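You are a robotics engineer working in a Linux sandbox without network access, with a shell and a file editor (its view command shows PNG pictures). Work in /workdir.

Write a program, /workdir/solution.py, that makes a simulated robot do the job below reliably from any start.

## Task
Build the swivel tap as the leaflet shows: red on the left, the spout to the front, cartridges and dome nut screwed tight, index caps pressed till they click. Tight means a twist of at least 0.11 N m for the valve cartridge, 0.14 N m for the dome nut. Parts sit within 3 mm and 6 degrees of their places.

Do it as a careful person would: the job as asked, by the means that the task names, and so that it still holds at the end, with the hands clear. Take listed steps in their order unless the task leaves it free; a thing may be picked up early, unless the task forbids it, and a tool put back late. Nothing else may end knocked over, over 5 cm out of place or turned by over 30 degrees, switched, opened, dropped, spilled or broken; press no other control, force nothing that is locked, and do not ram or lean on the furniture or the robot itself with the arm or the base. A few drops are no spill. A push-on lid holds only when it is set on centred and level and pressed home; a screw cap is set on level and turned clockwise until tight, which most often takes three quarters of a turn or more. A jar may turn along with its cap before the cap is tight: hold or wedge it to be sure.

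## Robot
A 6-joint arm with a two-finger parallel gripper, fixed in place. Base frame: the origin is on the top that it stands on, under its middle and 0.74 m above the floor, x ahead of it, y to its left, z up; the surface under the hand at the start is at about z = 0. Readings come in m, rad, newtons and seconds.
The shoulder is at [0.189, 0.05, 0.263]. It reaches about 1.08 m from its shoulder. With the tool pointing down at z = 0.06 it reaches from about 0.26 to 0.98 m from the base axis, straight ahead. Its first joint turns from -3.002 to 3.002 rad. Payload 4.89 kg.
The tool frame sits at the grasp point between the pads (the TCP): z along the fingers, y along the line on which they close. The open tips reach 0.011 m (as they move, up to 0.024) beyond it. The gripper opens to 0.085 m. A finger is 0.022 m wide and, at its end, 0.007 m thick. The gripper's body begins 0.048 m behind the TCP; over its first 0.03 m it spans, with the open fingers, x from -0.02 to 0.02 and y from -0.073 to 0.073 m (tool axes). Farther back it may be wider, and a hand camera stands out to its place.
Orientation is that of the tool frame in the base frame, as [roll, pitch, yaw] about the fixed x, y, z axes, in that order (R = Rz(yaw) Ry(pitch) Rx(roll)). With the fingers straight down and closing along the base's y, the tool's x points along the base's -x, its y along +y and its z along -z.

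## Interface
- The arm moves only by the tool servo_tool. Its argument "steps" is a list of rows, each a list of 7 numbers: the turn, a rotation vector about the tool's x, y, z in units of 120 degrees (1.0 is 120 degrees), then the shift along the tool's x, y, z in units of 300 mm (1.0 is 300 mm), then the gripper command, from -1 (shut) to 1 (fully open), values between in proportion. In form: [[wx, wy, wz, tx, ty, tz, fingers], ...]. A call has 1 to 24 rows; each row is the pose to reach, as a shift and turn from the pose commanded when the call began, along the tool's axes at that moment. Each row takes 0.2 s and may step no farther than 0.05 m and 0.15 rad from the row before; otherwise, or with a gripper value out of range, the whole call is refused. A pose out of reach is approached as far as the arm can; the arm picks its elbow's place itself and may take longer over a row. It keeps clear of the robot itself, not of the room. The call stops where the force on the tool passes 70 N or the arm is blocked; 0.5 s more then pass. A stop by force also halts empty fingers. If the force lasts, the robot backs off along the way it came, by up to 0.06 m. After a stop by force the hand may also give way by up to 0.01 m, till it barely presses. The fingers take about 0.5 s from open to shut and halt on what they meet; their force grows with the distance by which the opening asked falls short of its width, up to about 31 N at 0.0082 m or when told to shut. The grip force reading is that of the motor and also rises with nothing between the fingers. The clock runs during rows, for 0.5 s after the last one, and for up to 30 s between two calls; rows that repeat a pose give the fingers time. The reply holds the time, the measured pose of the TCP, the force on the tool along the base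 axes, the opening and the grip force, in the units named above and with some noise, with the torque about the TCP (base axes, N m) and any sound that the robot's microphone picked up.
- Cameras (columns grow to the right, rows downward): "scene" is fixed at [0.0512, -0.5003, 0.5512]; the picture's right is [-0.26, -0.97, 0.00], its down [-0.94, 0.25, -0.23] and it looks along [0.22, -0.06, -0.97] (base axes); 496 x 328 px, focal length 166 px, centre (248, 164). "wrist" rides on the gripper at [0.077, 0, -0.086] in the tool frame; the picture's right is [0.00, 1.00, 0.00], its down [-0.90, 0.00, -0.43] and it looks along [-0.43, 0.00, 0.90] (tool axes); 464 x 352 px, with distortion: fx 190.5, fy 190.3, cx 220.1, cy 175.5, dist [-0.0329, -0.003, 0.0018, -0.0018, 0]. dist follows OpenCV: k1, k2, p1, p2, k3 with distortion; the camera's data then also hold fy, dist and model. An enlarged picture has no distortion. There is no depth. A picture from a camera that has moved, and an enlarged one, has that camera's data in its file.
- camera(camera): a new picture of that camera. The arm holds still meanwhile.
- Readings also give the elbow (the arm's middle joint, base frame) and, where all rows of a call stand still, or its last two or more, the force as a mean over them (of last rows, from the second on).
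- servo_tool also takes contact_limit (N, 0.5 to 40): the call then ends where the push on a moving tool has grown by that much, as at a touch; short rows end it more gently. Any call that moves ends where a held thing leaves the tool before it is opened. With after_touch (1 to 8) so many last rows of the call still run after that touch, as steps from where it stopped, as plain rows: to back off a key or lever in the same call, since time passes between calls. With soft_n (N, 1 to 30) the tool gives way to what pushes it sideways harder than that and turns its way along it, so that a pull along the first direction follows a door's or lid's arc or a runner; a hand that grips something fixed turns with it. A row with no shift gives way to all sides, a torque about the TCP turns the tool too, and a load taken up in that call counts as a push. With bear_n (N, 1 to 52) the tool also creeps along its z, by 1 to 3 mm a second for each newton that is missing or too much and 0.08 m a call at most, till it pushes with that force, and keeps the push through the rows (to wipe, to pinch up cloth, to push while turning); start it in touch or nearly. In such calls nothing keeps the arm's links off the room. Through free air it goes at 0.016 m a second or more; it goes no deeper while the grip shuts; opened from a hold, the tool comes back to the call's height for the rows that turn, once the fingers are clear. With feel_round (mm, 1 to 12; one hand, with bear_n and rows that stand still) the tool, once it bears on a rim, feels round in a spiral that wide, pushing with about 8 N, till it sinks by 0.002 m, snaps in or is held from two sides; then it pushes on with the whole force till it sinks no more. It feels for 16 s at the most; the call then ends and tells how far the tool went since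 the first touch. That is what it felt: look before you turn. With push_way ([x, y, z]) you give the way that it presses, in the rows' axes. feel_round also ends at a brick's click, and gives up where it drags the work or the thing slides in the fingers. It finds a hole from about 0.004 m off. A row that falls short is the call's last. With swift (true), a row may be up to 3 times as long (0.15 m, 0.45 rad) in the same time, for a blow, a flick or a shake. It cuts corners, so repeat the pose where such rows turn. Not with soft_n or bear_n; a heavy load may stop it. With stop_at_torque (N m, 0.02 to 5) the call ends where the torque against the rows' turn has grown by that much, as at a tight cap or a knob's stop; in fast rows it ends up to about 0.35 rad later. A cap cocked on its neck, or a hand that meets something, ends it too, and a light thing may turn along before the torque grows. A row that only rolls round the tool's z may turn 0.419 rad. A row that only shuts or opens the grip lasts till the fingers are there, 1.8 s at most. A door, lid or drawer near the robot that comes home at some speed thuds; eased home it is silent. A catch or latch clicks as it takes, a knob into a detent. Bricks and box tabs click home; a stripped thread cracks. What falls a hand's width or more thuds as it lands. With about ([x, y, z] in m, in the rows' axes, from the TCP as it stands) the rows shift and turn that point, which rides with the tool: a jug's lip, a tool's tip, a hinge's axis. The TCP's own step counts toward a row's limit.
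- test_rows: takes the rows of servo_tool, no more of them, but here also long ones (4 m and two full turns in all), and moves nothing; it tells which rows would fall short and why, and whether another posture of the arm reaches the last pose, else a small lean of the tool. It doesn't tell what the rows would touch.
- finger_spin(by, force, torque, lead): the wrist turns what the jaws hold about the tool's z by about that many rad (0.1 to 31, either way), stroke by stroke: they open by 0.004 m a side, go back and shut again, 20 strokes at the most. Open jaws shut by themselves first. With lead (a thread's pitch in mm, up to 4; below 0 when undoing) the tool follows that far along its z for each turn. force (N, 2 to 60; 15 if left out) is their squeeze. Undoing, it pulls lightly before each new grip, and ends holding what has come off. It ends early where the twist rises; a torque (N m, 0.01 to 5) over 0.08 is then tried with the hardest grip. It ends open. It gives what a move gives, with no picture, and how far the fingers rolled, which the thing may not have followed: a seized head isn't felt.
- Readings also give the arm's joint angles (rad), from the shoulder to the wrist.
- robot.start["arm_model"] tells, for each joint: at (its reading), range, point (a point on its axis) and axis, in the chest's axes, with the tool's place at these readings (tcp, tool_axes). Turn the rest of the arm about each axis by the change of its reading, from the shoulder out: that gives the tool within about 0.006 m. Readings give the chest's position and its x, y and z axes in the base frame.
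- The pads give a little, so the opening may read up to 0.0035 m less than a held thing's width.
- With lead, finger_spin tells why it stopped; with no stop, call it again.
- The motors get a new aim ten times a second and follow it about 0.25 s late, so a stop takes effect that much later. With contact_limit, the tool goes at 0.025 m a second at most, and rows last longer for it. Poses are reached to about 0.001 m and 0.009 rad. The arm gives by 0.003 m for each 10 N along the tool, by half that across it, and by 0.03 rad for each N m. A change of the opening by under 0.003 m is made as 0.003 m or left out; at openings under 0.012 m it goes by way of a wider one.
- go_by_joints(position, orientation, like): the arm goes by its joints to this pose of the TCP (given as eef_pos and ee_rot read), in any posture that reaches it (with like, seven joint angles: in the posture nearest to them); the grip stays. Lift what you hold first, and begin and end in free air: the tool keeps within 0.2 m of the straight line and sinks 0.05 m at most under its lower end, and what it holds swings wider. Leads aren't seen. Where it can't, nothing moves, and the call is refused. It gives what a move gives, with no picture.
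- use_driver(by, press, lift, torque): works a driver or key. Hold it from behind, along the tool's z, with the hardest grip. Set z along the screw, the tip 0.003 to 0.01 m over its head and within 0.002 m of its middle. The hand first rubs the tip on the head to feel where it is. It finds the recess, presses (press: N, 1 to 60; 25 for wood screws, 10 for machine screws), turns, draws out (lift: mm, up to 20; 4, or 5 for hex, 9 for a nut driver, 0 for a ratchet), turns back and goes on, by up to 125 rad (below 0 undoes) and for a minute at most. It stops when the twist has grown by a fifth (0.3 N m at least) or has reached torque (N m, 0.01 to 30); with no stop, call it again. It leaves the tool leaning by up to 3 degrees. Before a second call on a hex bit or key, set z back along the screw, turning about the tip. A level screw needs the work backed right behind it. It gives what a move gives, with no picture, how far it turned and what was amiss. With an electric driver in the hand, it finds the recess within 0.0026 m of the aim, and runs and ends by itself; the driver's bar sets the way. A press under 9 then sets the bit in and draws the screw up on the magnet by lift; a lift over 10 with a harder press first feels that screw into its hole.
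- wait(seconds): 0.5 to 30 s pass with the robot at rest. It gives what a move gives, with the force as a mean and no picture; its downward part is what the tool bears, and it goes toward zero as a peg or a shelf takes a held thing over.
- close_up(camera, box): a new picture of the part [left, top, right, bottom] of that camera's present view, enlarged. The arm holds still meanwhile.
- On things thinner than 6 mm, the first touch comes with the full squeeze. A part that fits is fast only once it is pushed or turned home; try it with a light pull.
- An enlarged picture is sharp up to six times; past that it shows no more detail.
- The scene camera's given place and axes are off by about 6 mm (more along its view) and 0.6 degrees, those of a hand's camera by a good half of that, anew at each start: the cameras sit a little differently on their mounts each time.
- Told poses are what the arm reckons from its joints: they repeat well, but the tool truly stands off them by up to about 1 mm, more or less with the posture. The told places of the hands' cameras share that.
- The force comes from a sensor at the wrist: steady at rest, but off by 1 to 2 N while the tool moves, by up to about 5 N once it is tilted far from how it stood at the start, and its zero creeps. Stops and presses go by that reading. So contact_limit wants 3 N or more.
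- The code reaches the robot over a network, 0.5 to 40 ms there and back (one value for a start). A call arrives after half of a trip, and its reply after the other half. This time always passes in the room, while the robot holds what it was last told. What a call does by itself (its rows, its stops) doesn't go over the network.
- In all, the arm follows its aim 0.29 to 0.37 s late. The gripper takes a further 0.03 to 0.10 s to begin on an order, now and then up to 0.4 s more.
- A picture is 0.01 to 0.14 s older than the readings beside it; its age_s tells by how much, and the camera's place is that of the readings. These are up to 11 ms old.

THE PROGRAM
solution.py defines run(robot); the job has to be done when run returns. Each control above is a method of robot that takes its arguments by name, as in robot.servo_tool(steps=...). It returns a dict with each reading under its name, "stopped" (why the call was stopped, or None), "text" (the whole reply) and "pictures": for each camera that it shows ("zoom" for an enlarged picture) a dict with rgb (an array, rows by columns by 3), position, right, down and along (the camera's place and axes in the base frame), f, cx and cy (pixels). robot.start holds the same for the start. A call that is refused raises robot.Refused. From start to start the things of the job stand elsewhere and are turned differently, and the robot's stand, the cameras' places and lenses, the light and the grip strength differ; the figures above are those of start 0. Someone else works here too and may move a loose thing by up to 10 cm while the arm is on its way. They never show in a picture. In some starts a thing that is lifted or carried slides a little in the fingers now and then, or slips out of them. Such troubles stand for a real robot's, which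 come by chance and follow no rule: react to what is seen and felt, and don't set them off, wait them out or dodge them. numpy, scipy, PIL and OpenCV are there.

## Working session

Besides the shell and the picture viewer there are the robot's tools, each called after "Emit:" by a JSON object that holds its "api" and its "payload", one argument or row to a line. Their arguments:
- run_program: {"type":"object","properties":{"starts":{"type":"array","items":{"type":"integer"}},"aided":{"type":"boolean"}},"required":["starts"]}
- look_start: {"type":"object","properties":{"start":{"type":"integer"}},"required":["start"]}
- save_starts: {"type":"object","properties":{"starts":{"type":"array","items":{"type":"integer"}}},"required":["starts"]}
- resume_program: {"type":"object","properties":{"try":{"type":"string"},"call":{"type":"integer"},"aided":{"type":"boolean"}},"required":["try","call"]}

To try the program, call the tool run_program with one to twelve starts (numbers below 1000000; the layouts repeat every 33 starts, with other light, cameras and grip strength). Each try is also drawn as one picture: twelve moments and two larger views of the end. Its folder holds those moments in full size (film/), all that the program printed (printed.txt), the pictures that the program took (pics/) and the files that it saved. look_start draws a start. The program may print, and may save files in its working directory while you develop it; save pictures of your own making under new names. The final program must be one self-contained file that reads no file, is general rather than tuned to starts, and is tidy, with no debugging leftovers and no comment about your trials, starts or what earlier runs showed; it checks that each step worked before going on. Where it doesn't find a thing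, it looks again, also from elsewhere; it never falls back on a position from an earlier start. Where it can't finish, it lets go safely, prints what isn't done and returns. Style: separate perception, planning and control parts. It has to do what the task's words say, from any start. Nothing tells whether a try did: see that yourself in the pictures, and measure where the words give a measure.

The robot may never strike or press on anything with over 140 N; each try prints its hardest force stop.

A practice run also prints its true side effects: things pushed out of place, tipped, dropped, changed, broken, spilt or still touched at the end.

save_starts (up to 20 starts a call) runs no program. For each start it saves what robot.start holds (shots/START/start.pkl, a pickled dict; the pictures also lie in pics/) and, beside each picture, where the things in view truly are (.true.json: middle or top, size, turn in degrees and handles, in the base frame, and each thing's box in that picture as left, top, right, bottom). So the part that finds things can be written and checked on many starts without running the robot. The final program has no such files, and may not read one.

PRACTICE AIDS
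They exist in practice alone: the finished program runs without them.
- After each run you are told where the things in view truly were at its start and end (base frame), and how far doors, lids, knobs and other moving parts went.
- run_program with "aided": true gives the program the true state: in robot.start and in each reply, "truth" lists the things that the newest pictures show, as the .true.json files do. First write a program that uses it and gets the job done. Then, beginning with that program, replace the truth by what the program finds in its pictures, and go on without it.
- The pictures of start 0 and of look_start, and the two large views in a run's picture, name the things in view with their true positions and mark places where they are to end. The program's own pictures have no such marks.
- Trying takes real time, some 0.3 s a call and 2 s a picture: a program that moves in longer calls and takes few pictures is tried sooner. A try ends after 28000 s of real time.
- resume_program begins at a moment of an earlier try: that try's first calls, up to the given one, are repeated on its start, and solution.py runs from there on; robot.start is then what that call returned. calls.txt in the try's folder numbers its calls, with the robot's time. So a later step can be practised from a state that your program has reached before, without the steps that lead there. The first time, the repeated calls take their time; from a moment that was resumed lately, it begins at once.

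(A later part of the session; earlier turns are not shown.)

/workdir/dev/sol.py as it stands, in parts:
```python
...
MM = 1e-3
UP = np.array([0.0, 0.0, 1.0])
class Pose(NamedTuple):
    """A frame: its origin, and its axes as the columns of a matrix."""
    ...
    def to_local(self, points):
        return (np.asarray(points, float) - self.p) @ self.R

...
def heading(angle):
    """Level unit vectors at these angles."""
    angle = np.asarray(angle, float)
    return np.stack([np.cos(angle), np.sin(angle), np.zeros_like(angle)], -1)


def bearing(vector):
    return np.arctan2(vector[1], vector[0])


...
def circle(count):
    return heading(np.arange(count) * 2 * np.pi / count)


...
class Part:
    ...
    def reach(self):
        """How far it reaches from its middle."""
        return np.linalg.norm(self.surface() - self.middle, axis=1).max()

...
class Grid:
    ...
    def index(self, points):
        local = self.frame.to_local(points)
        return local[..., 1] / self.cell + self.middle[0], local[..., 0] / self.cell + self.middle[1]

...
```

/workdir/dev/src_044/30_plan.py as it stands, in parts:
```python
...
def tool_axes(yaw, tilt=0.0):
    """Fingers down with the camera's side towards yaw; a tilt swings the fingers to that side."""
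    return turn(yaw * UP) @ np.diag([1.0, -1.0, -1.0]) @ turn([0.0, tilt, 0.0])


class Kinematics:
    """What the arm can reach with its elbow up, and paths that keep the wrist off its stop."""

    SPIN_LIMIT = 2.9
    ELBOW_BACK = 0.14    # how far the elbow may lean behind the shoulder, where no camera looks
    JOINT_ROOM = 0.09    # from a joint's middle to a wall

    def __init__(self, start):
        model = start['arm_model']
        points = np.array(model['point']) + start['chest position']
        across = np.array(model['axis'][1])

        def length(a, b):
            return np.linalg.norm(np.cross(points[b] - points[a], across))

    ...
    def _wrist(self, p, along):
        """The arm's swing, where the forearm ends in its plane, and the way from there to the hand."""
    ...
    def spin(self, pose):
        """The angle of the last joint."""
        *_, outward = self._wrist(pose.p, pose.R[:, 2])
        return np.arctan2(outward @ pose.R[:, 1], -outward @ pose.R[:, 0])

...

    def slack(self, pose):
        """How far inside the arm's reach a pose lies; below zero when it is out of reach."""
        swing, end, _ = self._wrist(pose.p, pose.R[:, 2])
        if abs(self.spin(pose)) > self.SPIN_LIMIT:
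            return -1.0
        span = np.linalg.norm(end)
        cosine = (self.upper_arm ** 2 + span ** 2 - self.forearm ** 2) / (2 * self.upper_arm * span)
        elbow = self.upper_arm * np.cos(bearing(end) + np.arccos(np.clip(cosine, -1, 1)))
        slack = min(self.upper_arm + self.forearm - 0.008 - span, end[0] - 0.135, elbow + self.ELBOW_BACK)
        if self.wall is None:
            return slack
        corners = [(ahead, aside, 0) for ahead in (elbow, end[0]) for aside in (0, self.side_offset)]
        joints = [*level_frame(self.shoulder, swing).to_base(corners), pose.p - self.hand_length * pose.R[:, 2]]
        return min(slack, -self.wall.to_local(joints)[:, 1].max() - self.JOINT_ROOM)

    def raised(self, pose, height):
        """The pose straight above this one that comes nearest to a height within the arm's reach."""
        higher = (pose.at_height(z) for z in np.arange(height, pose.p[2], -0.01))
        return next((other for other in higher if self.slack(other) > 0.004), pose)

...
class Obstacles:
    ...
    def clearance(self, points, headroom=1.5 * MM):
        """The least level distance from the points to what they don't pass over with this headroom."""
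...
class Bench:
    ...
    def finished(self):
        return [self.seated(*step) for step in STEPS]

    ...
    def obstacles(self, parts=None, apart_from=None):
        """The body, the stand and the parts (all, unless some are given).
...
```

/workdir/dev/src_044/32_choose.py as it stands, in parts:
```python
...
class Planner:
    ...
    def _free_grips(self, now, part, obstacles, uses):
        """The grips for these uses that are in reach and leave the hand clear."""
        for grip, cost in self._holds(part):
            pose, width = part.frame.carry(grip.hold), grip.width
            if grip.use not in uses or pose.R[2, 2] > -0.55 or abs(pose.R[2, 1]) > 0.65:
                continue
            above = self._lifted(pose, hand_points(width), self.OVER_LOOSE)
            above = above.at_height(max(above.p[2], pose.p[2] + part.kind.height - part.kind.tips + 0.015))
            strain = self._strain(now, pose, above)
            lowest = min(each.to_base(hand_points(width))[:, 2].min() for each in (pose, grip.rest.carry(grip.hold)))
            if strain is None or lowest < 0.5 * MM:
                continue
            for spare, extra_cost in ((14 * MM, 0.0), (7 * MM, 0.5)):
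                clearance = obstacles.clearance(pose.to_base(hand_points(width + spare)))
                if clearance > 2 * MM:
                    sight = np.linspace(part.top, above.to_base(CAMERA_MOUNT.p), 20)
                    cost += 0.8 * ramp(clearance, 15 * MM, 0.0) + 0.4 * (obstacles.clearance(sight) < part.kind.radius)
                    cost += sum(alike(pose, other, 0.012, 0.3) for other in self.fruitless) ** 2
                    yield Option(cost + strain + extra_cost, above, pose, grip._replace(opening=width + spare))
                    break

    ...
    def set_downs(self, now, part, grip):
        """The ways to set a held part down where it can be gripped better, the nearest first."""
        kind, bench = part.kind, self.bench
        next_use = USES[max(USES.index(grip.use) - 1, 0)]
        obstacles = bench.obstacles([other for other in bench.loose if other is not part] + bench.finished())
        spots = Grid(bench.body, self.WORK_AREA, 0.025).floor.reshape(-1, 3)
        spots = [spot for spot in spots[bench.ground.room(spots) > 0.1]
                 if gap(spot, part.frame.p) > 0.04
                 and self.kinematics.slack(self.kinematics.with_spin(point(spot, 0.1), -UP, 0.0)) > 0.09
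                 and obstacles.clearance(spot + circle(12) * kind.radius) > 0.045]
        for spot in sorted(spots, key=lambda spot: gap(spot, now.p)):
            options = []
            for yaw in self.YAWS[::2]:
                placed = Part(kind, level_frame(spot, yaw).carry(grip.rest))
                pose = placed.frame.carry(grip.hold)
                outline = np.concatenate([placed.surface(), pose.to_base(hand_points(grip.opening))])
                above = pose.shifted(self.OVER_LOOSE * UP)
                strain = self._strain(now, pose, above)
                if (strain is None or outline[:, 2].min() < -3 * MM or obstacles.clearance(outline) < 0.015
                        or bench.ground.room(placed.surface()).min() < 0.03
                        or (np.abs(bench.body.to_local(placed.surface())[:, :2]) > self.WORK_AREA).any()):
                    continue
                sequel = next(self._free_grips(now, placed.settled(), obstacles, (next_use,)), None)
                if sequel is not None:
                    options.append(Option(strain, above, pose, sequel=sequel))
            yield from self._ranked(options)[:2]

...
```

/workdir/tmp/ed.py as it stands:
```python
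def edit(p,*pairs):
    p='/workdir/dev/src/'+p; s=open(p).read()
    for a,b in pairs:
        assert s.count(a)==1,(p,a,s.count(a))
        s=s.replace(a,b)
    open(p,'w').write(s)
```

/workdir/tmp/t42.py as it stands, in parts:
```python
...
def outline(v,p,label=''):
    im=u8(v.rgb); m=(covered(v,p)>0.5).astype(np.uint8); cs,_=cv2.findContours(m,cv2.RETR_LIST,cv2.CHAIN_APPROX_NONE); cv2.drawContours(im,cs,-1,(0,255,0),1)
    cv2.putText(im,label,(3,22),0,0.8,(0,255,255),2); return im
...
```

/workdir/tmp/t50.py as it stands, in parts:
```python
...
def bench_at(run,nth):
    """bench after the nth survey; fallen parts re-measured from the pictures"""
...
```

Emit:
{"api": "run_program", "payload": {
  "starts": [74,77,79,80,81,83,84,85],
  "aided": true
}}

```text
start 74: the program ran to its end; ended at 1501 s after 694 calls; force stops 0; side effects: none; picture: runs/045_start74/film.png
truly, at the start (base frame, m): base ring middle [0.969, -0.118, 0.005], turned -158.0 degrees; valve shroud middle [0.344, -0.001, 0.015], turned -112.0 degrees; fluted handle middle [0.582, 0.131, 0.012], turned 39.0 degrees; base ring middle [0.452, -0.169, 0.005], turned -151.0 degrees; valve shroud middle [0.449, 0.089, 0.015], turned 66.0 degrees; fluted handle middle [0.234, -0.136, 0.012], turned -158.0 degrees; bearing ring middle [0.548, 0.055, 0.005], turned -146.0 degrees; swivel spout middle [0.971, -0.036, 0.015], turned 39.0 degrees; valve cartridge middle [0.88, 0.044, 0.041], turned 2.0 degrees; index cap middle [0.601, -0.008, 0.006], turned 1.0 degrees; valve cartridge middle [0.825, 0.042, 0.041], turned 2.0 degrees; index cap middle [0.527, -0.005, 0.006], turned 19.0 degrees; dome nut middle [0.777, -0.095, 0.01], turned 53.0 degrees; leaflet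 middle [0.579, 0.295, 0.133], turned 1.0 degrees
truly, at the end (base frame, m): base ring middle [0.625, -0.082, 0.063], turned -44.0 degrees; valve shroud middle [0.625, -0.082, 0.083], turned -97.0 degrees; fluted handle middle [0.473, -0.081, 0.111], turned -112.0 degrees; base ring middle [0.473, -0.082, 0.063], turned 89.0 degrees; valve shroud middle [0.473, -0.082, 0.083], turned 50.0 degrees; fluted handle middle [0.625, -0.081, 0.111], turned -127.0 degrees; bearing ring middle [0.549, -0.082, 0.063], turned -131.0 degrees; swivel spout middle [0.55, -0.143, 0.096], turned 2.0 degrees; index cap middle [0.473, -0.081, 0.13], turned 61.0 degrees; index cap middle [0.625, -0.081, 0.13], turned 89.0 degrees; dome nut middle [0.549, -0.081, 0.115], turned 106.0 degrees; leaflet middle [0.579, 0.295, 0.133], turned 1.0 degrees
spout: the fingers did not close on the spout as they should.
spout: the fingers did not close on the spout as they should.
handle: a free move ended early: stopped in row 5: the held thing left the tool; the commanded pose is now the measured one.
dome nut: a free move ended early: stopped in row 6: the held thing left the tool; the commanded pose is now the measured one.
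calls 694 t 1500.7 cpu 189

start 77: the program ran to its end; ended at 1179 s after 553 calls; force stops 0; side effects: none; picture: runs/045_start77/film.png
truly, at the start (base frame, m): base ring middle [0.634, -0.078, 0.005], turned 92.0 degrees; valve shroud middle [0.49, -0.342, 0.015], turned -151.0 degrees; fluted handle middle [0.62, 0.021, 0.012], turned -107.0 degrees; base ring middle [0.838, -0.316, 0.005], turned -146.0 degrees; valve shroud middle [0.406, -0.21, 0.015], turned 17.0 degrees; fluted handle middle [0.896, -0.1, 0.012], turned -3.0 degrees; bearing ring middle [0.877, -0.241, 0.005], turned 82.0 degrees; swivel spout middle [0.208, -0.312, 0.048], turned -147.0 degrees; valve cartridge middle [0.32, -0.346, 0.041], turned -167.0 degrees; index cap middle [0.562, -0.32, 0.006], turned 156.0 degrees; valve cartridge middle [0.374, -0.334, 0.041], turned -167.0 degrees; index cap middle [0.618, -0.246, 0.006], turned -107.0 degrees; dome nut middle [0.374, -0.136, 0.01], turned -177.0 degrees
truly, at the end (base frame, m): base ring middle [0.525, -0.168, 0.063], turned 152.0 degrees; valve shroud middle [0.525, -0.168, 0.083], turned -121.0 degrees; fluted handle middle [0.524, -0.168, 0.111], turned -166.0 degrees; base ring middle [0.676, -0.167, 0.063], turned -146.0 degrees; valve shroud middle [0.676, -0.168, 0.083], turned 32.0 degrees; fluted handle middle [0.676, -0.167, 0.111], turned 102.0 degrees; bearing ring middle [0.6, -0.168, 0.063], turned 67.0 degrees; swivel spout middle [0.6, -0.106, 0.096], turned -180.0 degrees; index cap middle [0.676, -0.168, 0.13], turned 171.0 degrees; index cap middle [0.524, -0.168, 0.13], turned 134.0 degrees; dome nut middle [0.6, -0.168, 0.115], turned -156.0 degrees; leaflet middle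 [0.565, -0.538, 0.133], turned -180.0 degrees
spout: a free move ended early: stopped in row 13: the held thing left the tool; the commanded pose is now the measured one.
spout: a guarded move ended early: stopped in row 4: the held thing left the tool; the commanded pose is now the measured one.
calls 553 t 1179.2 cpu 103

start 79: the program ran to its end; ended at 1328 s after 645 calls; force stops 0; side effects: none; picture: runs/045_start79/film.png
truly, at the start (base frame, m): base ring middle [0.352, 0.111, 0.005], turned 8.0 degrees; valve shroud middle [0.726, -0.172, 0.015], turned -82.0 degrees; fluted handle middle [0.533, -0.256, 0.012], turned -88.0 degrees; base ring middle [0.656, 0.083, 0.005], turned -102.0 degrees; valve shroud middle [0.382, -0.153, 0.015], turned -23.0 degrees; fluted handle middle [0.386, -0.236, 0.012], turned -120.0 degrees; bearing ring middle [0.816, -0.055, 0.005], turned 128.0 degrees; swivel spout middle [0.185, -0.157, 0.032], turned -13.0 degrees; valve cartridge middle [0.22, -0.214, 0.041], turned 163.0 degrees; index cap middle [0.579, -0.172, 0.006], turned 179.0 degrees; valve cartridge middle [0.272, -0.23, 0.041], turned 163.0 degrees; index cap middle [0.535, -0.198, 0.006], turned 149.0 degrees; dome nut middle [0.391, 0.006, 0.01], turned 163.0 degrees
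truly, at the end (base frame, m): base ring middle [0.475, -0.068, 0.063], turned -21.0 degrees; valve shroud middle [0.626, -0.068, 0.083], turned -67.0 degrees; fluted handle middle [0.474, -0.068, 0.111], turned -61.0 degrees; base ring middle [0.626, -0.068, 0.063], turned -101.0 degrees; valve shroud middle [0.473, -0.068, 0.083], turned -68.0 degrees; fluted handle middle [0.626, -0.068, 0.111], turned 45.0 degrees; bearing ring middle [0.55, -0.069, 0.063], turned 112.0 degrees; swivel spout middle [0.55, -0.006, 0.096], turned -179.0 degrees; index cap middle [0.626, -0.068, 0.13], turned 118.0 degrees; index cap middle [0.474, -0.068, 0.13], turned 40.0 degrees; dome nut middle [0.55, -0.068, 0.115], turned 166.0 degrees; leaflet middle [0.546, -0.448, 0.133], turned 178.0 degrees
blue cap: a free move ended early: stopped in row 6: the held thing left the tool; the commanded pose is now the measured one.
blue cap: a guarded move ended early: stopped in row 12: the arm was blocked (forearm on something outside); the commanded pose is now the measured one.
blue cap: a guarded move ended early: stopped in row 13: the arm was blocked (forearm on something outside); the commanded pose is now the measured one.
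calls 645 t 1327.6 cpu 75

start 80: the program ran to its end; ended at 1037 s after 484 calls; force stops 0; side effects: none; picture: runs/045_start80/film.png
truly, at the start (base frame, m): base ring middle [0.423, -0.433, 0.005], turned 24.0 degrees; valve shroud middle [0.758, -0.194, 0.015], turned 26.0 degrees; fluted handle middle [0.75, -0.406, 0.012], turned 14.0 degrees; base ring middle [0.579, -0.358, 0.005], turned 56.0 degrees; valve shroud middle [0.358, -0.254, 0.015], turned -74.0 degrees; fluted handle middle [0.784, -0.317, 0.012], turned 125.0 degrees; bearing ring middle [0.549, -0.135, 0.005], turned 153.0 degrees; swivel spout middle [0.151, -0.375, 0.032], turned -1.0 degrees; valve cartridge middle [0.254, -0.394, 0.041], turned -166.0 degrees; index cap middle [0.503, -0.292, 0.006], turned -133.0 degrees; valve cartridge middle [0.307, -0.381, 0.041], turned -166.0 degrees; index cap middle [0.395, -0.329, 0.006], turned 141.0 degrees; dome nut middle [0.288, -0.186, 0.01], turned 179.0 degrees; peg stand middle [0.234, -0.399, 0.027], turned -166.0 degrees; leaflet middle [0.541, -0.595, 0.133], turned 178.0 degrees; masking tape roll middle [0.03, -0.608, 0.012], turned -180.0 degrees
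truly, at the end (base frame, m): base ring middle [0.474, -0.218, 0.063], turned 38.0 degrees; valve shroud middle [0.627, -0.218, 0.083], turned 26.0 degrees; fluted handle middle [0.626, -0.218, 0.111], turned -15.0 degrees; base ring middle [0.626, -0.217, 0.063], turned 73.0 degrees; valve shroud middle [0.474, -0.218, 0.083], turned -89.0 degrees; fluted handle middle [0.474, -0.218, 0.111], turned 5.0 degrees; bearing ring middle [0.55, -0.218, 0.063], turned 168.0 degrees; swivel spout middle [0.55, -0.156, 0.096], turned -180.0 degrees; index cap middle [0.626, -0.218, 0.13], turned -147.0 degrees; index cap middle [0.474, -0.218, 0.13], turned 156.0 degrees; dome nut middle [0.55, -0.218, 0.115], turned -158.0 degrees; leaflet middle [0.541, -0.595, 0.133], turned 178.0 degrees
bearing ring: the fingers did not close on the bearing ring as they should.
calls 484 t 1037.1 cpu 74

start 81: the program ran to its end; ended at 1076 s after 578 calls; force stops 1, the hardest at 70 N; side effects: none; picture: runs/045_start81/film.png
truly, at the start (base frame, m): base ring middle [0.417, -0.387, 0.005], turned 158.0 degrees; valve shroud middle [0.54, -0.635, 0.015], turned 127.0 degrees; fluted handle middle [0.548, -0.772, 0.012], turned 81.0 degrees; base ring middle [0.533, -0.472, 0.005], turned -61.0 degrees; valve shroud middle [0.195, -0.399, 0.015], turned -168.0 degrees; fluted handle middle [0.405, -0.633, 0.012], turned 13.0 degrees; bearing ring middle [0.219, -0.582, 0.005], turned -47.0 degrees; swivel spout middle [0.046, -0.316, 0.048], turned 154.0 degrees; valve cartridge middle [0.074, -0.43, 0.041], turned 134.0 degrees; index cap middle [0.317, -0.536, 0.006], turned 113.0 degrees; valve cartridge middle [0.112, -0.47, 0.041],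 turned 134.0 degrees; index cap middle [0.244, -0.525, 0.006], turned 146.0 degrees; dome nut middle [0.171, -0.252, 0.01], turned 108.0 degrees
truly, at the end (base frame, m): base ring middle [0.322, -0.419, 0.063], turned -143.0 degrees; valve shroud middle [0.43, -0.526, 0.083], turned 73.0 degrees; fluted handle middle [0.323, -0.419, 0.111], turned -160.0 degrees; base ring middle [0.431, -0.526, 0.063], turned -40.0 degrees; valve shroud middle [0.322, -0.419, 0.083], turned 178.0 degrees; fluted handle middle [0.43, -0.526, 0.111], turned 73.0 degrees; bearing ring middle [0.376, -0.473, 0.063], turned -32.0 degrees; swivel spout middle [0.42, -0.428, 0.096], turned 135.0 degrees; index cap middle [0.43, -0.526, 0.13], turned 8.0 degrees; index cap middle [0.322, -0.419, 0.13], turned 146.0 degrees; dome nut middle [0.376, -0.472, 0.115], turned 131.0 degrees; leaflet middle [0.074, -0.708, 0.133], turned 137.0 degrees; peg stand middle [0.06, -0.416, 0.027], turned 134.0 degrees
shroud: it does not sit in its place.
calls 578 t 1076.2 cpu 62

start 83: the program ran to its end; ended at 945 s after 426 calls; force stops 0; side effects: none; picture: runs/045_start83/film.png
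truly, at the start (base frame, m): base ring middle [0.684, -0.272, 0.005], turned -24.0 degrees; valve shroud middle [0.677, -0.045, 0.015], turned 104.0 degrees; fluted handle middle [0.72, -0.369, 0.012], turned 68.0 degrees; base ring middle [0.53, -0.362, 0.005], turned 121.0 degrees; valve shroud middle [0.442, -0.286, 0.015], turned 4.0 degrees; fluted handle middle [0.831, -0.319, 0.012], turned 122.0 degrees; bearing ring middle [0.941, -0.122, 0.005], turned 133.0 degrees; swivel spout middle [0.212, -0.28, 0.048], turned -162.0 degrees; valve cartridge middle [0.311, -0.342, 0.041], turned 178.0 degrees; index cap middle [0.558, -0.251, 0.006], turned -158.0 degrees; valve cartridge middle [0.366, -0.344, 0.041], turned 178.0 degrees; index cap middle [0.429, -0.197, 0.006], turned 114.0 degrees; dome nut middle [0.35, -0.215, 0.01], turned -81.0 degrees
truly, at the end (base frame, m): base ring middle [0.524, -0.168, 0.063], turned -131.0 degrees; valve shroud middle [0.677, -0.168, 0.083], turned 90.0 degrees; fluted handle middle [0.524, -0.168, 0.111], turned 82.0 degrees; base ring middle [0.676, -0.168, 0.063], turned 151.0 degrees; valve shroud middle [0.525, -0.168, 0.083], turned -12.0 degrees; fluted handle middle [0.676, -0.168, 0.111], turned -118.0 degrees; bearing ring middle [0.6, -0.168, 0.063], turned 118.0 degrees; swivel spout middle [0.599, -0.106, 0.096], turned -179.0 degrees; index cap middle [0.676, -0.168, 0.13], turned 82.0 degrees; index cap middle [0.524, -0.168, 0.13], turned 83.0 degrees; dome nut middle [0.6, -0.168, 0.115], turned -43.0 degrees; leaflet middle [0.592, -0.549, 0.133], turned 179.0 degrees
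calls 426 t 945.4 cpu 53

start 84: the program ran to its end; ended at 1069 s after 562 calls; force stops 0; side effects: none; picture: runs/045_start84/film.png
truly, at the start (base frame, m): base ring middle [0.398, -0.222, 0.005], turned -100.0 degrees; valve shroud middle [0.794, -0.39, 0.015], turned 106.0 degrees; fluted handle middle [0.669, -0.325, 0.012], turned -108.0 degrees; base ring middle [0.784, -0.193, 0.005], turned 1.0 degrees; valve shroud middle [0.221, -0.097, 0.015], turned 119.0 degrees; fluted handle middle [0.964, -0.309, 0.012], turned 144.0 degrees; bearing ring middle [0.871, -0.209, 0.005], turned -35.0 degrees; swivel spout middle [0.274, -0.315, 0.048], turned -144.0 degrees; valve cartridge middle [0.388, -0.343, 0.041], turned -164.0 degrees; index cap middle [0.576, -0.253, 0.006], turned 173.0 degrees; valve cartridge middle [0.441, -0.328, 0.041], turned -164.0 degrees; index cap middle [0.562, -0.296, 0.006], turned -35.0 degrees; dome nut middle [0.293, -0.154, 0.01], turned 166.0 degrees; peg stand middle [0.369, -0.349, 0.027], turned -164.0 degrees; leaflet middle [0.624, -0.541, 0.133], turned 180.0 degrees
truly, at the end (base frame, m): base ring middle [0.676, -0.168, 0.063], turned -111.0 degrees; valve shroud middle [0.677, -0.168, 0.083], turned 106.0 degrees; fluted handle middle [0.676, -0.168, 0.111], turned 12.0 degrees; base ring middle [0.524, -0.168, 0.063], turned -45.0 degrees; valve shroud middle [0.525, -0.168, 0.083], turned 149.0 degrees; fluted handle middle [0.524, -0.168, 0.111], turned 130.0 degrees; bearing ring middle [0.601, -0.168, 0.063], turned -49.0 degrees; swivel spout middle [0.6, -0.106, 0.096], turned 180.0 degrees; index cap middle [0.676, -0.168, 0.13], turned 50.0 degrees; index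 cap middle [0.524, -0.168, 0.13], turned -19.0 degrees; dome nut middle [0.6, -0.168, 0.114], turned -162.0 degrees; peg stand middle [0.369, -0.348, 0.027], turned -164.0 degrees; leaflet middle [0.624, -0.541, 0.133], turned 180.0 degrees
base ring: the fingers did not close on the base ring as they should.
calls 562 t 1069.2 cpu 71

start 85: the program ran to its end; ended at 964 s after 452 calls; force stops 0; side effects: none; picture: runs/045_start85/film.png
truly, at the start (base frame, m): base ring middle [0.812, -0.298, 0.005], turned -88.0 degrees; valve shroud middle [0.401, -0.026, 0.015], turned -16.0 degrees; fluted handle middle [0.475, -0.221, 0.012], turned 177.0 degrees; base ring middle [0.583, 0.026, 0.005], turned 74.0 degrees; valve shroud middle [0.684, 0.041, 0.015], turned 98.0 degrees; fluted handle middle [0.65, -0.257, 0.012], turned -86.0 degrees; bearing ring middle [0.358, -0.102, 0.005], turned 98.0 degrees; swivel spout middle [0.953, -0.007, 0.025], turned 98.0 degrees; valve cartridge middle [0.884, 0.06, 0.041], turned 7.0 degrees; valve cartridge middle [0.83, 0.053, 0.041], turned 7.0 degrees; dome nut middle [0.935, -0.134, 0.01], turned 139.0 degrees
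truly, at the end (base frame, m): base ring middle [0.525, -0.132, 0.063], turned -117.0 degrees; valve shroud middle [0.524, -0.132, 0.083], turned -16.0 degrees; fluted handle middle [0.676, -0.133, 0.111], turned 56.0 degrees; base ring middle [0.677, -0.132, 0.063], turned 59.0 degrees; valve shroud middle [0.677, -0.133, 0.083], turned 69.0 degrees; fluted handle middle [0.524, -0.132, 0.111], turned 4.0 degrees; bearing ring middle [0.6, -0.132, 0.063], turned 112.0 degrees; swivel spout middle [0.599, -0.194, 0.096], turned -1.0 degrees; index cap middle [0.524, -0.132, 0.13], turned 168.0 degrees; index cap middle [0.676, -0.132, 0.13], turned 11.0 degrees; dome nut middle [0.6, -0.132, 0.115], turned 139.0 degrees
calls 452 t 964.0 cpu 55
```

```bash
cd /workdir; f(){ grep -v '^        <' | sed 's/^ *//' | grep -v '^#.*servo_ [0-9]*  \[.*[0-9] $' | grep -v '^go #.*\] > 0.[01]s' | grep -v '^!! \(pick\|fetch\|set_on\)' | cut -c1-215; }; awk '/build blue cap/{f=1} f' runs/045_start79/log.txt | f | head -48; echo; awk '/build shroud/{f=1} /build spout/{f=0} f' runs/045_start81/log.txt | f | head -60
```

```text
build blue cap blue
make_room <blue cap [474.1, -68.0, 123.0] lean 0.0 yaw 90.1 s 1.00>
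fetch blue cap
pick <blue cap [535.9, -197.4, 0.0] lean 0.0 yaw 0.0 s 0.74>
grasp <blue cap [535.9, -197.4, 0.0] lean 0.0 yaw 0.0 s 0.74>
go #426  -> <opt 0.00 [535.9, -197.4, 119.1] <grip fit 33.0 tilt 0>> 0.0s
close #428 <blue cap [535.9, -197.4, 0.0] lean 0.0 yaw 0.0 s 0.74> -> <blue cap [535.3, -197.7, 0.0] lean 0.0 yaw 0.0 s 0.86> truth [0.535, -0.198, 0.006] 149.0 0
#434 997s servo_ 11 {'contact_limit': 6} [535.4, -197.9, 36.3] F [-0.4, 1.1, 0.2] w 32.7 0.0 
#435 999s servo_ 4 {'contact_limit': 6} [535.2, -197.8, 26.1] F [-1.0, 1.8, -0.3] w 32.7 0.1 
#437 1002s servo_ 5 {'contact_limit': 15} [535.2, -197.7, 66.5] F [-0.9, 1.3, -0.4] w 18.9 29.4 
#438 1004s servo_ 6  [535.0, -198.0, 119.1] F [-0.8, 1.3, -1.3] w 0.0 24.5 stopped in row 6: the held thing left the tool; the commanded pose is now the measured one
recover <blue cap [474.1, -68.0, 123.0] lean 0.0 yaw 90.1 s 1.00>
let_go
survey 
seek_fallen blue cap  
look_from_sides <blue cap [537.0, -332.8, 8.8] lean 90.0 yaw 66.0 s 0.69> 
!! go there is no way to get there
fallen 2 guess <blue cap [537.0, -332.8, 8.8] lean 90.0 yaw 66.0 s 0.69> -> <blue cap [536.3, -332.5, 9.3] lean 88.2 yaw 60.0 s 0.88> centre [542.0, -335.7, 9.5] [([0.541, -0.336, 0.009], 57.0, 90)]
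make_room <blue cap [474.1, -68.0, 123.0] lean 0.0 yaw 90.1 s 1.00>
fetch blue cap
pick <blue cap [536.3, -332.5, 9.3] lean 88.2 yaw 60.0 s 0.88>
grasp <blue cap [536.3, -332.5, 9.3] lean 88.2 yaw 60.0 s 0.88>
look_from_sides <blue cap [536.3, -332.5, 9.3] lean 88.2 yaw 60.0 s 0.88> 
!! go there is no way to get there
fallen 2 guess <blue cap [536.3, -332.5, 9.3] lean 88.2 yaw 60.0 s 0.88> -> <blue cap [536.2, -332.5, 9.4] lean 88.2 yaw 61.3 s 0.88> centre [541.9, -335.6, 9.6] [([0.541, -0.336, 0.009], 57.0, 90)]
go #472  -> <opt 9.03 [542.1, -335.2, 120.8] <grip lay 20.0 tilt 88>> 0.0s
#477 1058s servo_ 10 {'contact_limit': 6} [542.1, -335.1, 41.2] F [-0.4, 1.5, 0.0] w 20.0 0.1 
#478 1060s servo_ 4 {'contact_limit': 6} [542.9, -334.8, 32.8] F [-0.5, 2.9, 3.8] w 20.0 0.1 
#480 1063s servo_ 5 {'contact_limit': 15} [541.7, -335.0, 70.9] F [-0.1, 1.8, -0.5] w 12.7 29.9 
set_down
go #483  -> <opt 0.00 [556.8, -246.1, 126.2] > 0.2s
#484 1071s servo_ 10 {'contact_limit': 5} [556.7, -246.5, 51.1] F [-0.2, 2.0, -0.3] w 12.7 30.2 
#485 1074s servo_ 24 {'contact_limit': 4} [556.8, -246.8, 33.0] F [-1.0, 1.0, 1.0] w 12.7 29.7 stopped in row 12: the force on the tool changed by as much as was asked; the commanded pose now lies on the row's line,
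pick <blue cap [550.3, -242.9, 9.5] lean 90.0 yaw 60.0 s 1.00>
grasp <blue cap [550.3, -242.9, 9.5] lean 90.0 yaw 60.0 s 1.00>
look_from_sides <blue cap [550.3, -242.9, 9.5] lean 90.0 yaw 60.0 s 1.00> 
fallen 3 guess <blue cap [550.3, -242.9, 9.5] lean 90.0 yaw 60.0 s 1.00> -> <blue cap [550.5, -244.1, 8.4] lean 88.5 yaw 62.1 s 0.83> centre [556.3, -247.1, 8.6] [([0.555, -0.247, 0.009], 61.0, 90)]
go #498  -> <opt 3.39 [564.8, -251.6, 121.5] <grip stand 33.0 tilt 66>> 0.0s
#504 1101s servo_ 11 {'contact_limit': 6} [564.3, -251.1, 37.4] F [-0.6, 1.6, -1.4] w 33.2 0.1 
#508 1106s servo_ 4 {'contact_limit': 6} [564.9, -251.9, 26.9] F [-0.4, 1.3, -0.5] w 33.2 0.0 
#510 1110s servo_ 5 {'contact_limit': 15} [564.4, -251.5, 66.9] F [-0.1, 1.2, -1.2] w 18.1 29.4 
set_down
go #513  -> <opt 0.00 [592.0, -238.1, 121.8] > 0.2s
#514 1119s servo_ 10 {'contact_limit': 5} [592.0, -238.1, 47.0] F [-1.6, 0.7, -0.7] w 18.1 29.5 
#515 1122s servo_ 24 {'contact_limit': 4} [592.0, -238.3, 27.3] F [-1.3, -0.3, 0.7] w 18.1 30.3 stopped in row 12: the force on the tool changed by as much as was asked; the commanded pose now lies on the row's line
pick <blue cap [600.3, -242.9, 0.0] lean 0.0 yaw 0.0 s 1.00>
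grasp <blue cap [600.3, -242.9, 0.0] lean 0.0 yaw 0.0 s 1.00>
go #519  -> <opt 0.00 [600.3, -242.9, 119.1] <grip fit 33.0 tilt 0>> 0.0s

build shroud red
make_room <shroud [430.3, -525.7, 68.0] lean 0.0 yaw 45.0 s 1.00>
fetch shroud
pick <shroud [540.4, -634.0, 0.0] lean 0.0 yaw 0.0 s 0.83>
grasp <shroud [540.4, -634.0, 0.0] lean 0.0 yaw 0.0 s 0.83>
go #193  -> <opt 0.00 [540.4, -634.0, 117.3] <grip fit 56.0 tilt 0>> 0.0s
close #195 <shroud [540.4, -634.0, 0.0] lean 0.0 yaw 0.0 s 0.83> -> <shroud [540.2, -634.1, 0.0] lean 0.0 yaw 0.0 s 0.98> truth [0.54, -0.635, 0.015] 127.0 0
#197 446s servo_ 10 {'contact_limit': 6} [540.7, -633.9, 44.7] F [-0.5, 0.3, 0.9] w 56.0 0.0 
#202 452s servo_ 4 {'contact_limit': 6} [540.3, -633.2, 33.9] F [-0.2, -0.3, -0.6] w 56.0 0.0 
#204 456s servo_ 5 {'contact_limit': 15} [539.4, -633.8, 73.9] F [0.6, 0.4, -0.4] w 41.6 31.1 
set_on <shroud [430.3, -525.7, 68.0] lean 0.0 yaw 45.0 s 1.00>
line_up <shroud [430.3, -525.7, 68.0] lean 0.0 yaw 45.0 s 1.00>
held #208 <shroud [430.2, -525.8, 151.4] lean 0.0 yaw 0.2 s 1.00> -> <shroud [430.2, -526.8, 151.3] lean 0.1 yaw 0.2 s 0.97> moved [-1.0, -0.2, 0.2] 
#209 462s servo_ 3 {'contact_limit': 6} [430.1, -526.1, 171.1] F [0.5, 0.3, 0.3] w 41.6 30.6 
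#214 471s servo_ 24 {'contact_limit': 6} [430.2, -524.7, 102.3] F [0.3, -0.3, 3.1] w 41.6 30.6 
fasten <shroud [430.3, -525.7, 68.0] lean 0.0 yaw 45.0 s 1.00>
#215 472s servo_ 1  [430.5, -524.5, 102.1] F [0.1, -0.4, 0.2] w 50.0 3.2 stopped in row 1: the force on the tool passed its limit at 70 N (the readings are from after the stop); the commanded pose is now
check_seat <shroud [430.3, -525.7, 68.0] lean 0.0 yaw 45.0 s 1.00>
look_closely #217 <shroud [430.3, -525.7, 68.0] lean 0.0 yaw 45.0 s 1.00>   -> <shroud [429.9, -524.2, 68.0] lean 0.0 yaw 45.0 s 0.56> 0.0s
truth valve shroud [0.429, -0.525, 0.086] 72.0 9
look_closely #220 <shroud [430.3, -525.7, 68.0] lean 0.0 yaw 45.0 s 1.00>   -> <shroud [430.6, -526.4, 71.8] lean 9.4 yaw 44.7 s 0.99> 0.2s
truth valve shroud [0.429, -0.525, 0.086] 72.0 9
!! check_seat it does not sit in its place
recover <shroud [430.3, -525.7, 68.0] lean 0.0 yaw 45.0 s 1.00>
let_go
look_on_station <shroud [430.3, -525.7, 68.0] lean 0.0 yaw 45.0 s 1.00>
take_again <shroud [430.6, -527.0, 71.8] lean 9.6 yaw 44.7 s 0.99> <shroud [430.3, -525.7, 68.0] lean 0.0 yaw 45.0 s 1.00>
grasp <shroud [430.6, -527.0, 71.8] lean 9.6 yaw 44.7 s 0.99>
go #226  -> <opt 0.00 [429.1, -521.5, 138.6] <grip fit 56.0 tilt 0>> 0.0s
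close #228 <shroud [430.6, -527.0, 71.8] lean 9.6 yaw 44.7 s 0.99> -> <shroud [430.7, -526.9, 71.8] lean 9.6 yaw 44.7 s 0.95> truth [0.429, -0.525, 0.086] 72.0 9
#234 490s servo_ 3 {'contact_limit': 6} [429.2, -520.8, 115.8] F [1.1, -0.2, -0.7] w 56.4 0.1 
#239 496s servo_ 4 {'contact_limit': 6} [429.1, -521.7, 105.9] F [0.5, -0.3, -0.3] w 56.4 0.0 
#241 502s servo_ 10 {'contact_limit': 20} [429.4, -521.1, 185.2] F [0.2, -0.2, -0.7] w 42.0 30.3 
set_on <shroud [430.3, -525.7, 68.0] lean 0.0 yaw 45.0 s 1.00>
line_up <shroud [430.3, -525.7, 68.0] lean 0.0 yaw 45.0 s 1.00>
held #244 <shroud [430.5, -525.4, 151.8] lean 0.1 yaw 44.9 s 1.00> -> <shroud [430.2, -525.3, 151.1] lean 0.6 yaw 44.9 s 0.97> moved [0.2, -0.2, 0.7] 
#245 505s servo_ 3 {'contact_limit': 6} [430.3, -525.8, 171.0] F [-0.2, -0.4, -0.6] w 42.0 30.3 
#250 514s servo_ 24 {'contact_limit': 6} [430.6, -526.0, 103.2] F [0.2, 0.0, 5.1] w 42.0 30.2 
fasten <shroud [430.3, -525.7, 68.0] lean 0.0 yaw 45.0 s 1.00>
check_seat <shroud [430.3, -525.7, 68.0] lean 0.0 yaw 45.0 s 1.00>
look_closely #253 <shroud [430.3, -525.7, 68.0] lean 0.0 yaw 45.0 s 1.00>   -> <shroud [430.2, -525.7, 68.0] lean 0.0 yaw 45.0 s 0.98> 0.0s
truth valve shroud [0.43, -0.526, 0.083] 73.0 0
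build shroud blue
make_room <shroud [322.8, -418.3, 68.0] lean 0.0 yaw 45.0 s 1.00>
fetch shroud
pick <shroud [195.2, -398.9, 0.0] lean 0.0 yaw 0.0 s 0.86>
grasp <shroud [195.2, -398.9, 0.0] lean 0.0 yaw 0.0 s 0.86>
go #255  -> <opt 0.02 [195.2, -398.9, 117.3] <grip fit 56.0 tilt 0>> 0.0s
close #257 <shroud [195.2, -398.9, 0.0] lean 0.0 yaw 0.0 s 0.86> -> <shroud [194.9, -399.1, 0.0] lean 0.0 yaw 0.0 s 0.98> truth [0.195, -0.399, 0.015] -168.0 0
#259 529s servo_ 10 {'contact_limit': 6} [195.0, -399.3, 44.0] F [0.5, -0.5, 0.6] w 56.0 0.0 
#260 530s servo_ 4 {'contact_limit': 6} [194.9, -399.7, 34.7] F [0.2, -0.2, -0.5] w 56.0 0.1 
#262 534s servo_ 5 {'contact_limit': 15} [194.9, -399.3, 74.5] F [-0.2, 0.1, -0.7] w 40.8 31.2 
set_on <shroud [322.8, -418.3, 68.0] lean 0.0 yaw 45.0 s 1.00>
line_up <shroud [322.8, -418.3, 68.0] lean 0.0 yaw 45.0 s 1.00>
held #266 <shroud [322.7, -418.0, 152.7] lean 0.2 yaw -14.8 s 1.00> -> <shroud [322.5, -417.7, 152.1] lean 0.2 yaw -14.8 s 0.97> moved [0.4, -0.2, 0.7] 
#267 540s servo_ 3 {'contact_limit': 6} [322.9, -418.1, 170.6] F [-0.2, 0.4, 0.5] w 40.8 30.3 
#272 549s servo_ 24 {'contact_limit': 6} [322.3, -418.8, 102.7] F [0.1, -1.0, 1.0] w 40.8 31.4 stopped in row 24: the force on the tool changed by as much as was asked; the commanded pose now lies on the row's line,
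fasten <shroud [322.8, -418.3, 68.0] lean 0.0 yaw 45.0 s 1.00>
check_seat <shroud [322.8, -418.3, 68.0] lean 0.0 yaw 45.0 s 1.00>
look_closely #275 <shroud [322.8, -418.3, 68.0] lean 0.0 yaw 45.0 s 1.00>   -> <shroud [322.2, -418.5, 68.0] lean 0.0 yaw 45.0 s 0.92> 0.0s
```

```bash
cd /workdir; f(){ grep -v '^        <' | sed 's/^ *//' | grep -v '^#.*servo_ [0-9]*  \[.*[0-9] $' | grep -v '^!! \(pick\|fetch\|set_on\)' | cut -c1-215; }; awk '/go #519/{f=1} f' runs/045_start79/log.txt | f | grep -v '^go #.*\] > 0.[01]s' | head -42;  awk '/go #519/{f=1} f' runs/045_start79/log.txt | sed 's/^ *//' | grep -B3 -A6 'blocked' | grep '^#\|^go' | cut -c1-130 | head -30
```

```text
go #519  -> <opt 0.00 [600.3, -242.9, 119.1] <grip fit 33.0 tilt 0>> 0.0s
close #521 <blue cap [600.3, -242.9, 0.0] lean 0.0 yaw 0.0 s 1.00> -> <blue cap [600.1, -241.4, 0.0] lean 0.0 yaw 0.0 s 0.47> truth [0.599, -0.241, 0.006] 84.0 180
look_from_sides <blue cap [600.3, -242.9, 0.0] lean 0.0 yaw 0.0 s 1.00> 
fallen 3 guess <blue cap [600.3, -242.9, 0.0] lean 0.0 yaw 0.0 s 1.00> -> <blue cap [598.8, -240.6, 13.0] lean 180.0 yaw 0.0 s 0.99> centre [598.8, -240.6, 6.5] [([0.599, -0.241, 0.006], 84.0, 180)]
go #532  -> <opt 3.00 [613.5, -249.1, 119.8] <grip lay 33.0 tilt 135>> 0.0s
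#535 1148s servo_ 11 {'contact_limit': 6} [613.2, -249.1, 36.4] F [0.0, 2.6, -1.4] w 33.2 0.0 
#536 1150s servo_ 4 {'contact_limit': 6} [613.1, -249.1, 26.2] F [0.4, 2.2, -1.0] w 33.2 0.0 
#538 1153s servo_ 5 {'contact_limit': 15} [613.0, -249.1, 66.6] F [0.3, 2.9, -1.7] w 17.5 29.9 
set_down
go #542  -> <opt 0.00 [638.8, -236.2, 121.5] > 0.2s
#543 1166s servo_ 10 {'contact_limit': 5} [638.7, -236.4, 46.6] F [-1.8, 0.1, 0.2] w 17.5 30.0 
#544 1168s servo_ 24 {'contact_limit': 4} [637.6, -240.6, 28.4] F [-2.2, -0.2, -1.2] w 17.5 29.9 stopped in row 12: the arm was blocked (forearm on something outside); the commanded pose is now the measured one
!! set_down a guarded move ended early: stopped in row 12: the arm was blocked (forearm on something outside); the commanded pose is now the measured one
recover <blue cap [474.1, -68.0, 123.0] lean 0.0 yaw 90.1 s 1.00>
let_go
#545 1175s servo_ 18 {'contact_limit': 20} [637.0, -239.8, 169.1] F [-2.1, 0.0, -1.0] w 17.5 30.2 
set_down
go #547  -> <opt 0.00 [638.8, -236.2, 121.5] > 0.2s
#548 1181s servo_ 10 {'contact_limit': 5} [638.6, -235.5, 47.0] F [-1.5, -0.5, -0.6] w 17.5 29.5 
#549 1184s servo_ 24 {'contact_limit': 4} [637.7, -239.8, 28.8] F [-1.5, 0.3, -0.3] w 17.5 29.9 stopped in row 13: the arm was blocked (forearm on something outside); the commanded pose is now the measured one
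!! set_down a guarded move ended early: stopped in row 13: the arm was blocked (forearm on something outside); the commanded pose is now the measured one
!! let_go a guarded move ended early: stopped in row 13: the arm was blocked (forearm on something outside); the commanded pose is now the measured one
!! recover a guarded move ended early: stopped in row 13: the arm was blocked (forearm on something outside); the commanded pose is now the measured one
recover <blue cap [474.1, -68.0, 123.0] lean 0.0 yaw 90.1 s 1.00>
let_go
#550 1190s servo_ 18 {'contact_limit': 20} [637.5, -239.1, 167.9] F [-1.9, 0.0, -1.2] w 17.5 29.8 
set_down
go #552  -> <opt 0.00 [638.8, -236.2, 121.5] > 0.2s
#553 1196s servo_ 10 {'contact_limit': 5} [638.8, -236.0, 46.4] F [-1.3, -0.1, -1.8] w 17.5 29.6 
#554 1200s servo_ 24 {'contact_limit': 4} [638.4, -239.2, 26.0] F [-1.2, 0.5, 0.5] w 17.5 29.6 stopped in row 14: the force on the tool changed by as much as was asked; the commanded pose now lies on the row's line,
survey 
make_room <blue cap [474.1, -68.0, 123.0] lean 0.0 yaw 90.1 s 1.00>
fetch blue cap
pick <blue cap [654.9, -248.6, 0.0] lean 0.0 yaw 0.0 s 0.47>
grasp <blue cap [654.9, -248.6, 0.0] lean 0.0 yaw 0.0 s 0.47>
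go #578  -> <opt 0.00 [654.9, -248.6, 119.1] <grip fit 33.0 tilt 0>> 0.0s
close #580 <blue cap [654.9, -248.6, 0.0] lean 0.0 yaw 0.0 s 0.47> -> <blue cap [655.1, -247.8, 0.0] lean 0.0 yaw 0.0 s 0.55> truth [0.655, -0.249, 0.009] 59.0 87
look_from_sides <blue cap [654.9, -248.6, 0.0] lean 0.0 yaw 0.0 s 0.47> 
fallen 3 guess <blue cap [654.9, -248.6, 0.0] lean 0.0 yaw 0.0 s 0.47> -> <blue cap [648.5, -246.0, 9.0] lean 88.8 yaw 64.3 s 0.87> centre [654.4, -248.8, 9.1] [([0.655, -0.249, 0.009], 59.0, 87)]
go #591  -> <opt 3.11 [664.6, -253.7, 121.1] <grip stand 33.0 tilt 54>> 0.0s
#594 1253s servo_ 11 {'contact_limit': 6} [664.8, -254.0, 37.3] F [-0.6, 1.3, -1.5] w 32.7 0.0 
#598 1258s servo_ 4 {'contact_limit': 6} [664.0, -253.3, 27.4] F [-0.7, 1.4, -1.1] w 32.7 0.1 
#542 1162s servo_ 1  [638.3, -236.3, 121.4] F [-1.8, 0.6, -0.9] w 17.5 29.7 
go #542  -> <opt 0.00 [638.8, -236.2, 121.5] > 0.2s
#543 1166s servo_ 10 {'contact_limit': 5} [638.7, -236.4, 46.6] F [-1.8, 0.1, 0.2] w 17.5 30.0 
#544 1168s servo_ 24 {'contact_limit': 4} [637.6, -240.6, 28.4] F [-2.2, -0.2, -1.2] w 17.5 29.9 stopped in row 12: the arm was bl
#545 1175s servo_ 18 {'contact_limit': 20} [637.0, -239.8, 169.1] F [-2.1, 0.0, -1.0] w 17.5 30.2 
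#547 1177s servo_ 7  [638.6, -235.6, 121.7] F [-1.3, 0.5, -0.9] w 17.5 30.0 
go #547  -> <opt 0.00 [638.8, -236.2, 121.5] > 0.2s
#548 1181s servo_ 10 {'contact_limit': 5} [638.6, -235.5, 47.0] F [-1.5, -0.5, -0.6] w 17.5 29.5 
#549 1184s servo_ 24 {'contact_limit': 4} [637.7, -239.8, 28.8] F [-1.5, 0.3, -0.3] w 17.5 29.9 stopped in row 13: the arm was blo
#550 1190s servo_ 18 {'contact_limit': 20} [637.5, -239.1, 167.9] F [-1.9, 0.0, -1.2] w 17.5 29.8 
#552 1192s servo_ 7  [638.8, -235.8, 121.4] F [-1.9, -0.5, -0.8] w 17.5 29.5 
go #552  -> <opt 0.00 [638.8, -236.2, 121.5] > 0.2s
```

```bash
cd /workdir/tmp; python3 - <<'EOF'
from ed import edit
s=open('/workdir/dev/src/30_plan.py').read()
a=s.index('    def slack(self, pose):'); b=s.index('    def raised(self')
new='''    def _posture(self, pose):
        """The arm's swing, and where the elbow and the forearm's end lie in its plane."""
        swing, end, _ = self._wrist(pose.p, pose.R[:, 2])
        span = np.linalg.norm(end)
        cosine = (self.upper_arm ** 2 + span ** 2 - self.forearm ** 2) / (2 * self.upper_arm * span)
        return swing, self.upper_arm * heading(bearing(end) + np.arccos(np.clip(cosine, -1, 1)))[:2], end

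    def _corners(self, pose):
        """The corners of the arm's middle line: across the elbow, down the forearm, and across to the wrist."""
        swing, elbow, end = self._posture(pose)
        corners = [self.shoulder + ahead * heading(swing) + aside * heading(swing + np.pi / 2) + height * UP
                   for (ahead, height), aside in ((elbow, self.side_offset), (elbow, 0), (end, 0), (end, self.side_offset))]
        return np.array([*corners, pose.p - self.hand_length * pose.R[:, 2]])

    def underside(self, pose):
        """Points spread over the lower side of the forearm and the wrist."""
        corners = self._corners(pose)
        middles = np.linspace(corners[1:-1], corners[2:], 6).reshape(-1, 1, 3)
        ball = np.concatenate([circle(8) * np.cos(dip) - np.sin(dip) * UP for dip in (0.0, 0.7, 1.3)])
        return (middles + self.LINK_RADIUS * ball).reshape(-1, 3)

    def slack(self, pose):
        """How far inside the arm's reach a pose lies; below zero when it is out of reach."""
        if abs(self.spin(pose)) > self.SPIN_LIMIT:
            return -1.0
        _, elbow, end = self._posture(pose)
        slack = min(self.upper_arm + self.forearm - 0.008 - np.linalg.norm(end), end[0] - 0.135,
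                    elbow[0] + self.ELBOW_BACK)
        if self.wall is None:
            return slack
        return min(slack, -self.wall.to_local(self._corners(pose))[:, 1].max() - self.LINK_RADIUS - 0.025)

'''
s=s[:a]+new+s[b:]
s=s.replace("    JOINT_ROOM = 0.09    # from a joint's middle to a wall\n","    LINK_RADIUS = 0.065\n")
s=s.replace('''        corners = [self.shoulder + ahead * heading(swing) + aside * heading(swing + np.pi / 2) + height * UP
                   for (ahead, height), aside in ((elbow, self.side_offset), (elbow, 0), (end, 0), (end, self.side_offset))]
        return np.array([*corners, pose.p - self.hand_length * pose.R[:, 2]])
''','''        elbow, end = self.shoulder + np.array([elbow, end]) @ [heading(swing), UP]
        aside = self.side_offset * heading(swing + np.pi / 2)
        return np.array([elbow + aside, elbow, end, end + aside, pose.p - self.hand_length * pose.R[:, 2]])
''')
open('/workdir/dev/src/30_plan.py','w').write(s)
edit('32_choose.py',
('''            if strain is None or lowest < 0.5 * MM:
''','''            if strain is None or lowest < 0.5 * MM or obstacles.clearance(self.kinematics.underside(pose)) < 0:
'''),
('''                if (strain is None or outline[:, 2].min() < -3 * MM or obstacles.clearance(outline) < 0.015
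''','''                if (strain is None or outline[:, 2].min() < -3 * MM or obstacles.clearance(outline) < 0.015
                        or obstacles.clearance(self.kinematics.underside(pose)) < 0
'''))
EOF
cd ..; dev/build.sh; cd tmp; cat > t72.py <<'EOF'
from t50 import *
np.set_printoptions(precision=3,suppress=True,linewidth=200)
B,P,V=bench_at('045_start79',0); B.loose=[]; B.built=B.finished()[:-1]; K=P.kinematics; O=B.obstacles()
for yaw in (-30,-25,-35):
  for tilt in (45,):
    for z in (0.0466,0.0284):
        pose=Pose(np.array([0.6386,-0.2364,z]),tool_axes(np.radians(yaw),np.radians(tilt)))
        out=[]
        for r in (0.045,0.055,0.065):
            K.LINK_RADIUS=r; out.append(round(O.clearance(K.underside(pose)),3))
        print(yaw,tilt,z,out,K._corners(pose)[2:].round(3).tolist())
t=time.time(); [K.slack(pose) for _ in range(1000)]; K.wall=B.body; t1=time.time(); [K.slack(pose) for _ in range(1000)]; t2=time.time();[O.clearance(K.underside(pose)) for _ in range(1000)]; print(t1-t,t2-t1,time.time()-t2)
EOF
python3 t72.py
```

```text
2266 ../solution.py
-30 45 0.0466 [np.float64(0.0), np.float64(-0.007), np.float64(-0.015)] [[0.354, -0.217, 0.147], [0.433, -0.109, 0.147], [0.49, -0.151, 0.218]]
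-30 45 0.0284 [np.float64(0.0), np.float64(-0.007), np.float64(-0.015)] [[0.354, -0.217, 0.129], [0.433, -0.109, 0.129], [0.49, -0.151, 0.2]]
-25 45 0.0466 [np.float64(0.012), np.float64(0.005), np.float64(-0.003)] [[0.344, -0.225, 0.148], [0.427, -0.12, 0.148], [0.484, -0.164, 0.218]]
-25 45 0.0284 [np.float64(0.012), np.float64(0.005), np.float64(-0.003)] [[0.344, -0.225, 0.13], [0.427, -0.12, 0.13], [0.484, -0.164, 0.2]]
-35 45 0.0466 [np.float64(-0.012), np.float64(-0.019), np.float64(-0.018)] [[0.364, -0.209, 0.147], [0.44, -0.098, 0.147], [0.498, -0.138, 0.218]]
-35 45 0.0284 [np.float64(-0.012), np.float64(-0.019), np.float64(-0.018)] [[0.364, -0.209, 0.129], [0.44, -0.098, 0.129], [0.498, -0.138, 0.2]]
0.04703330993652344 0.04712629318237305 0.5955233573913574
```

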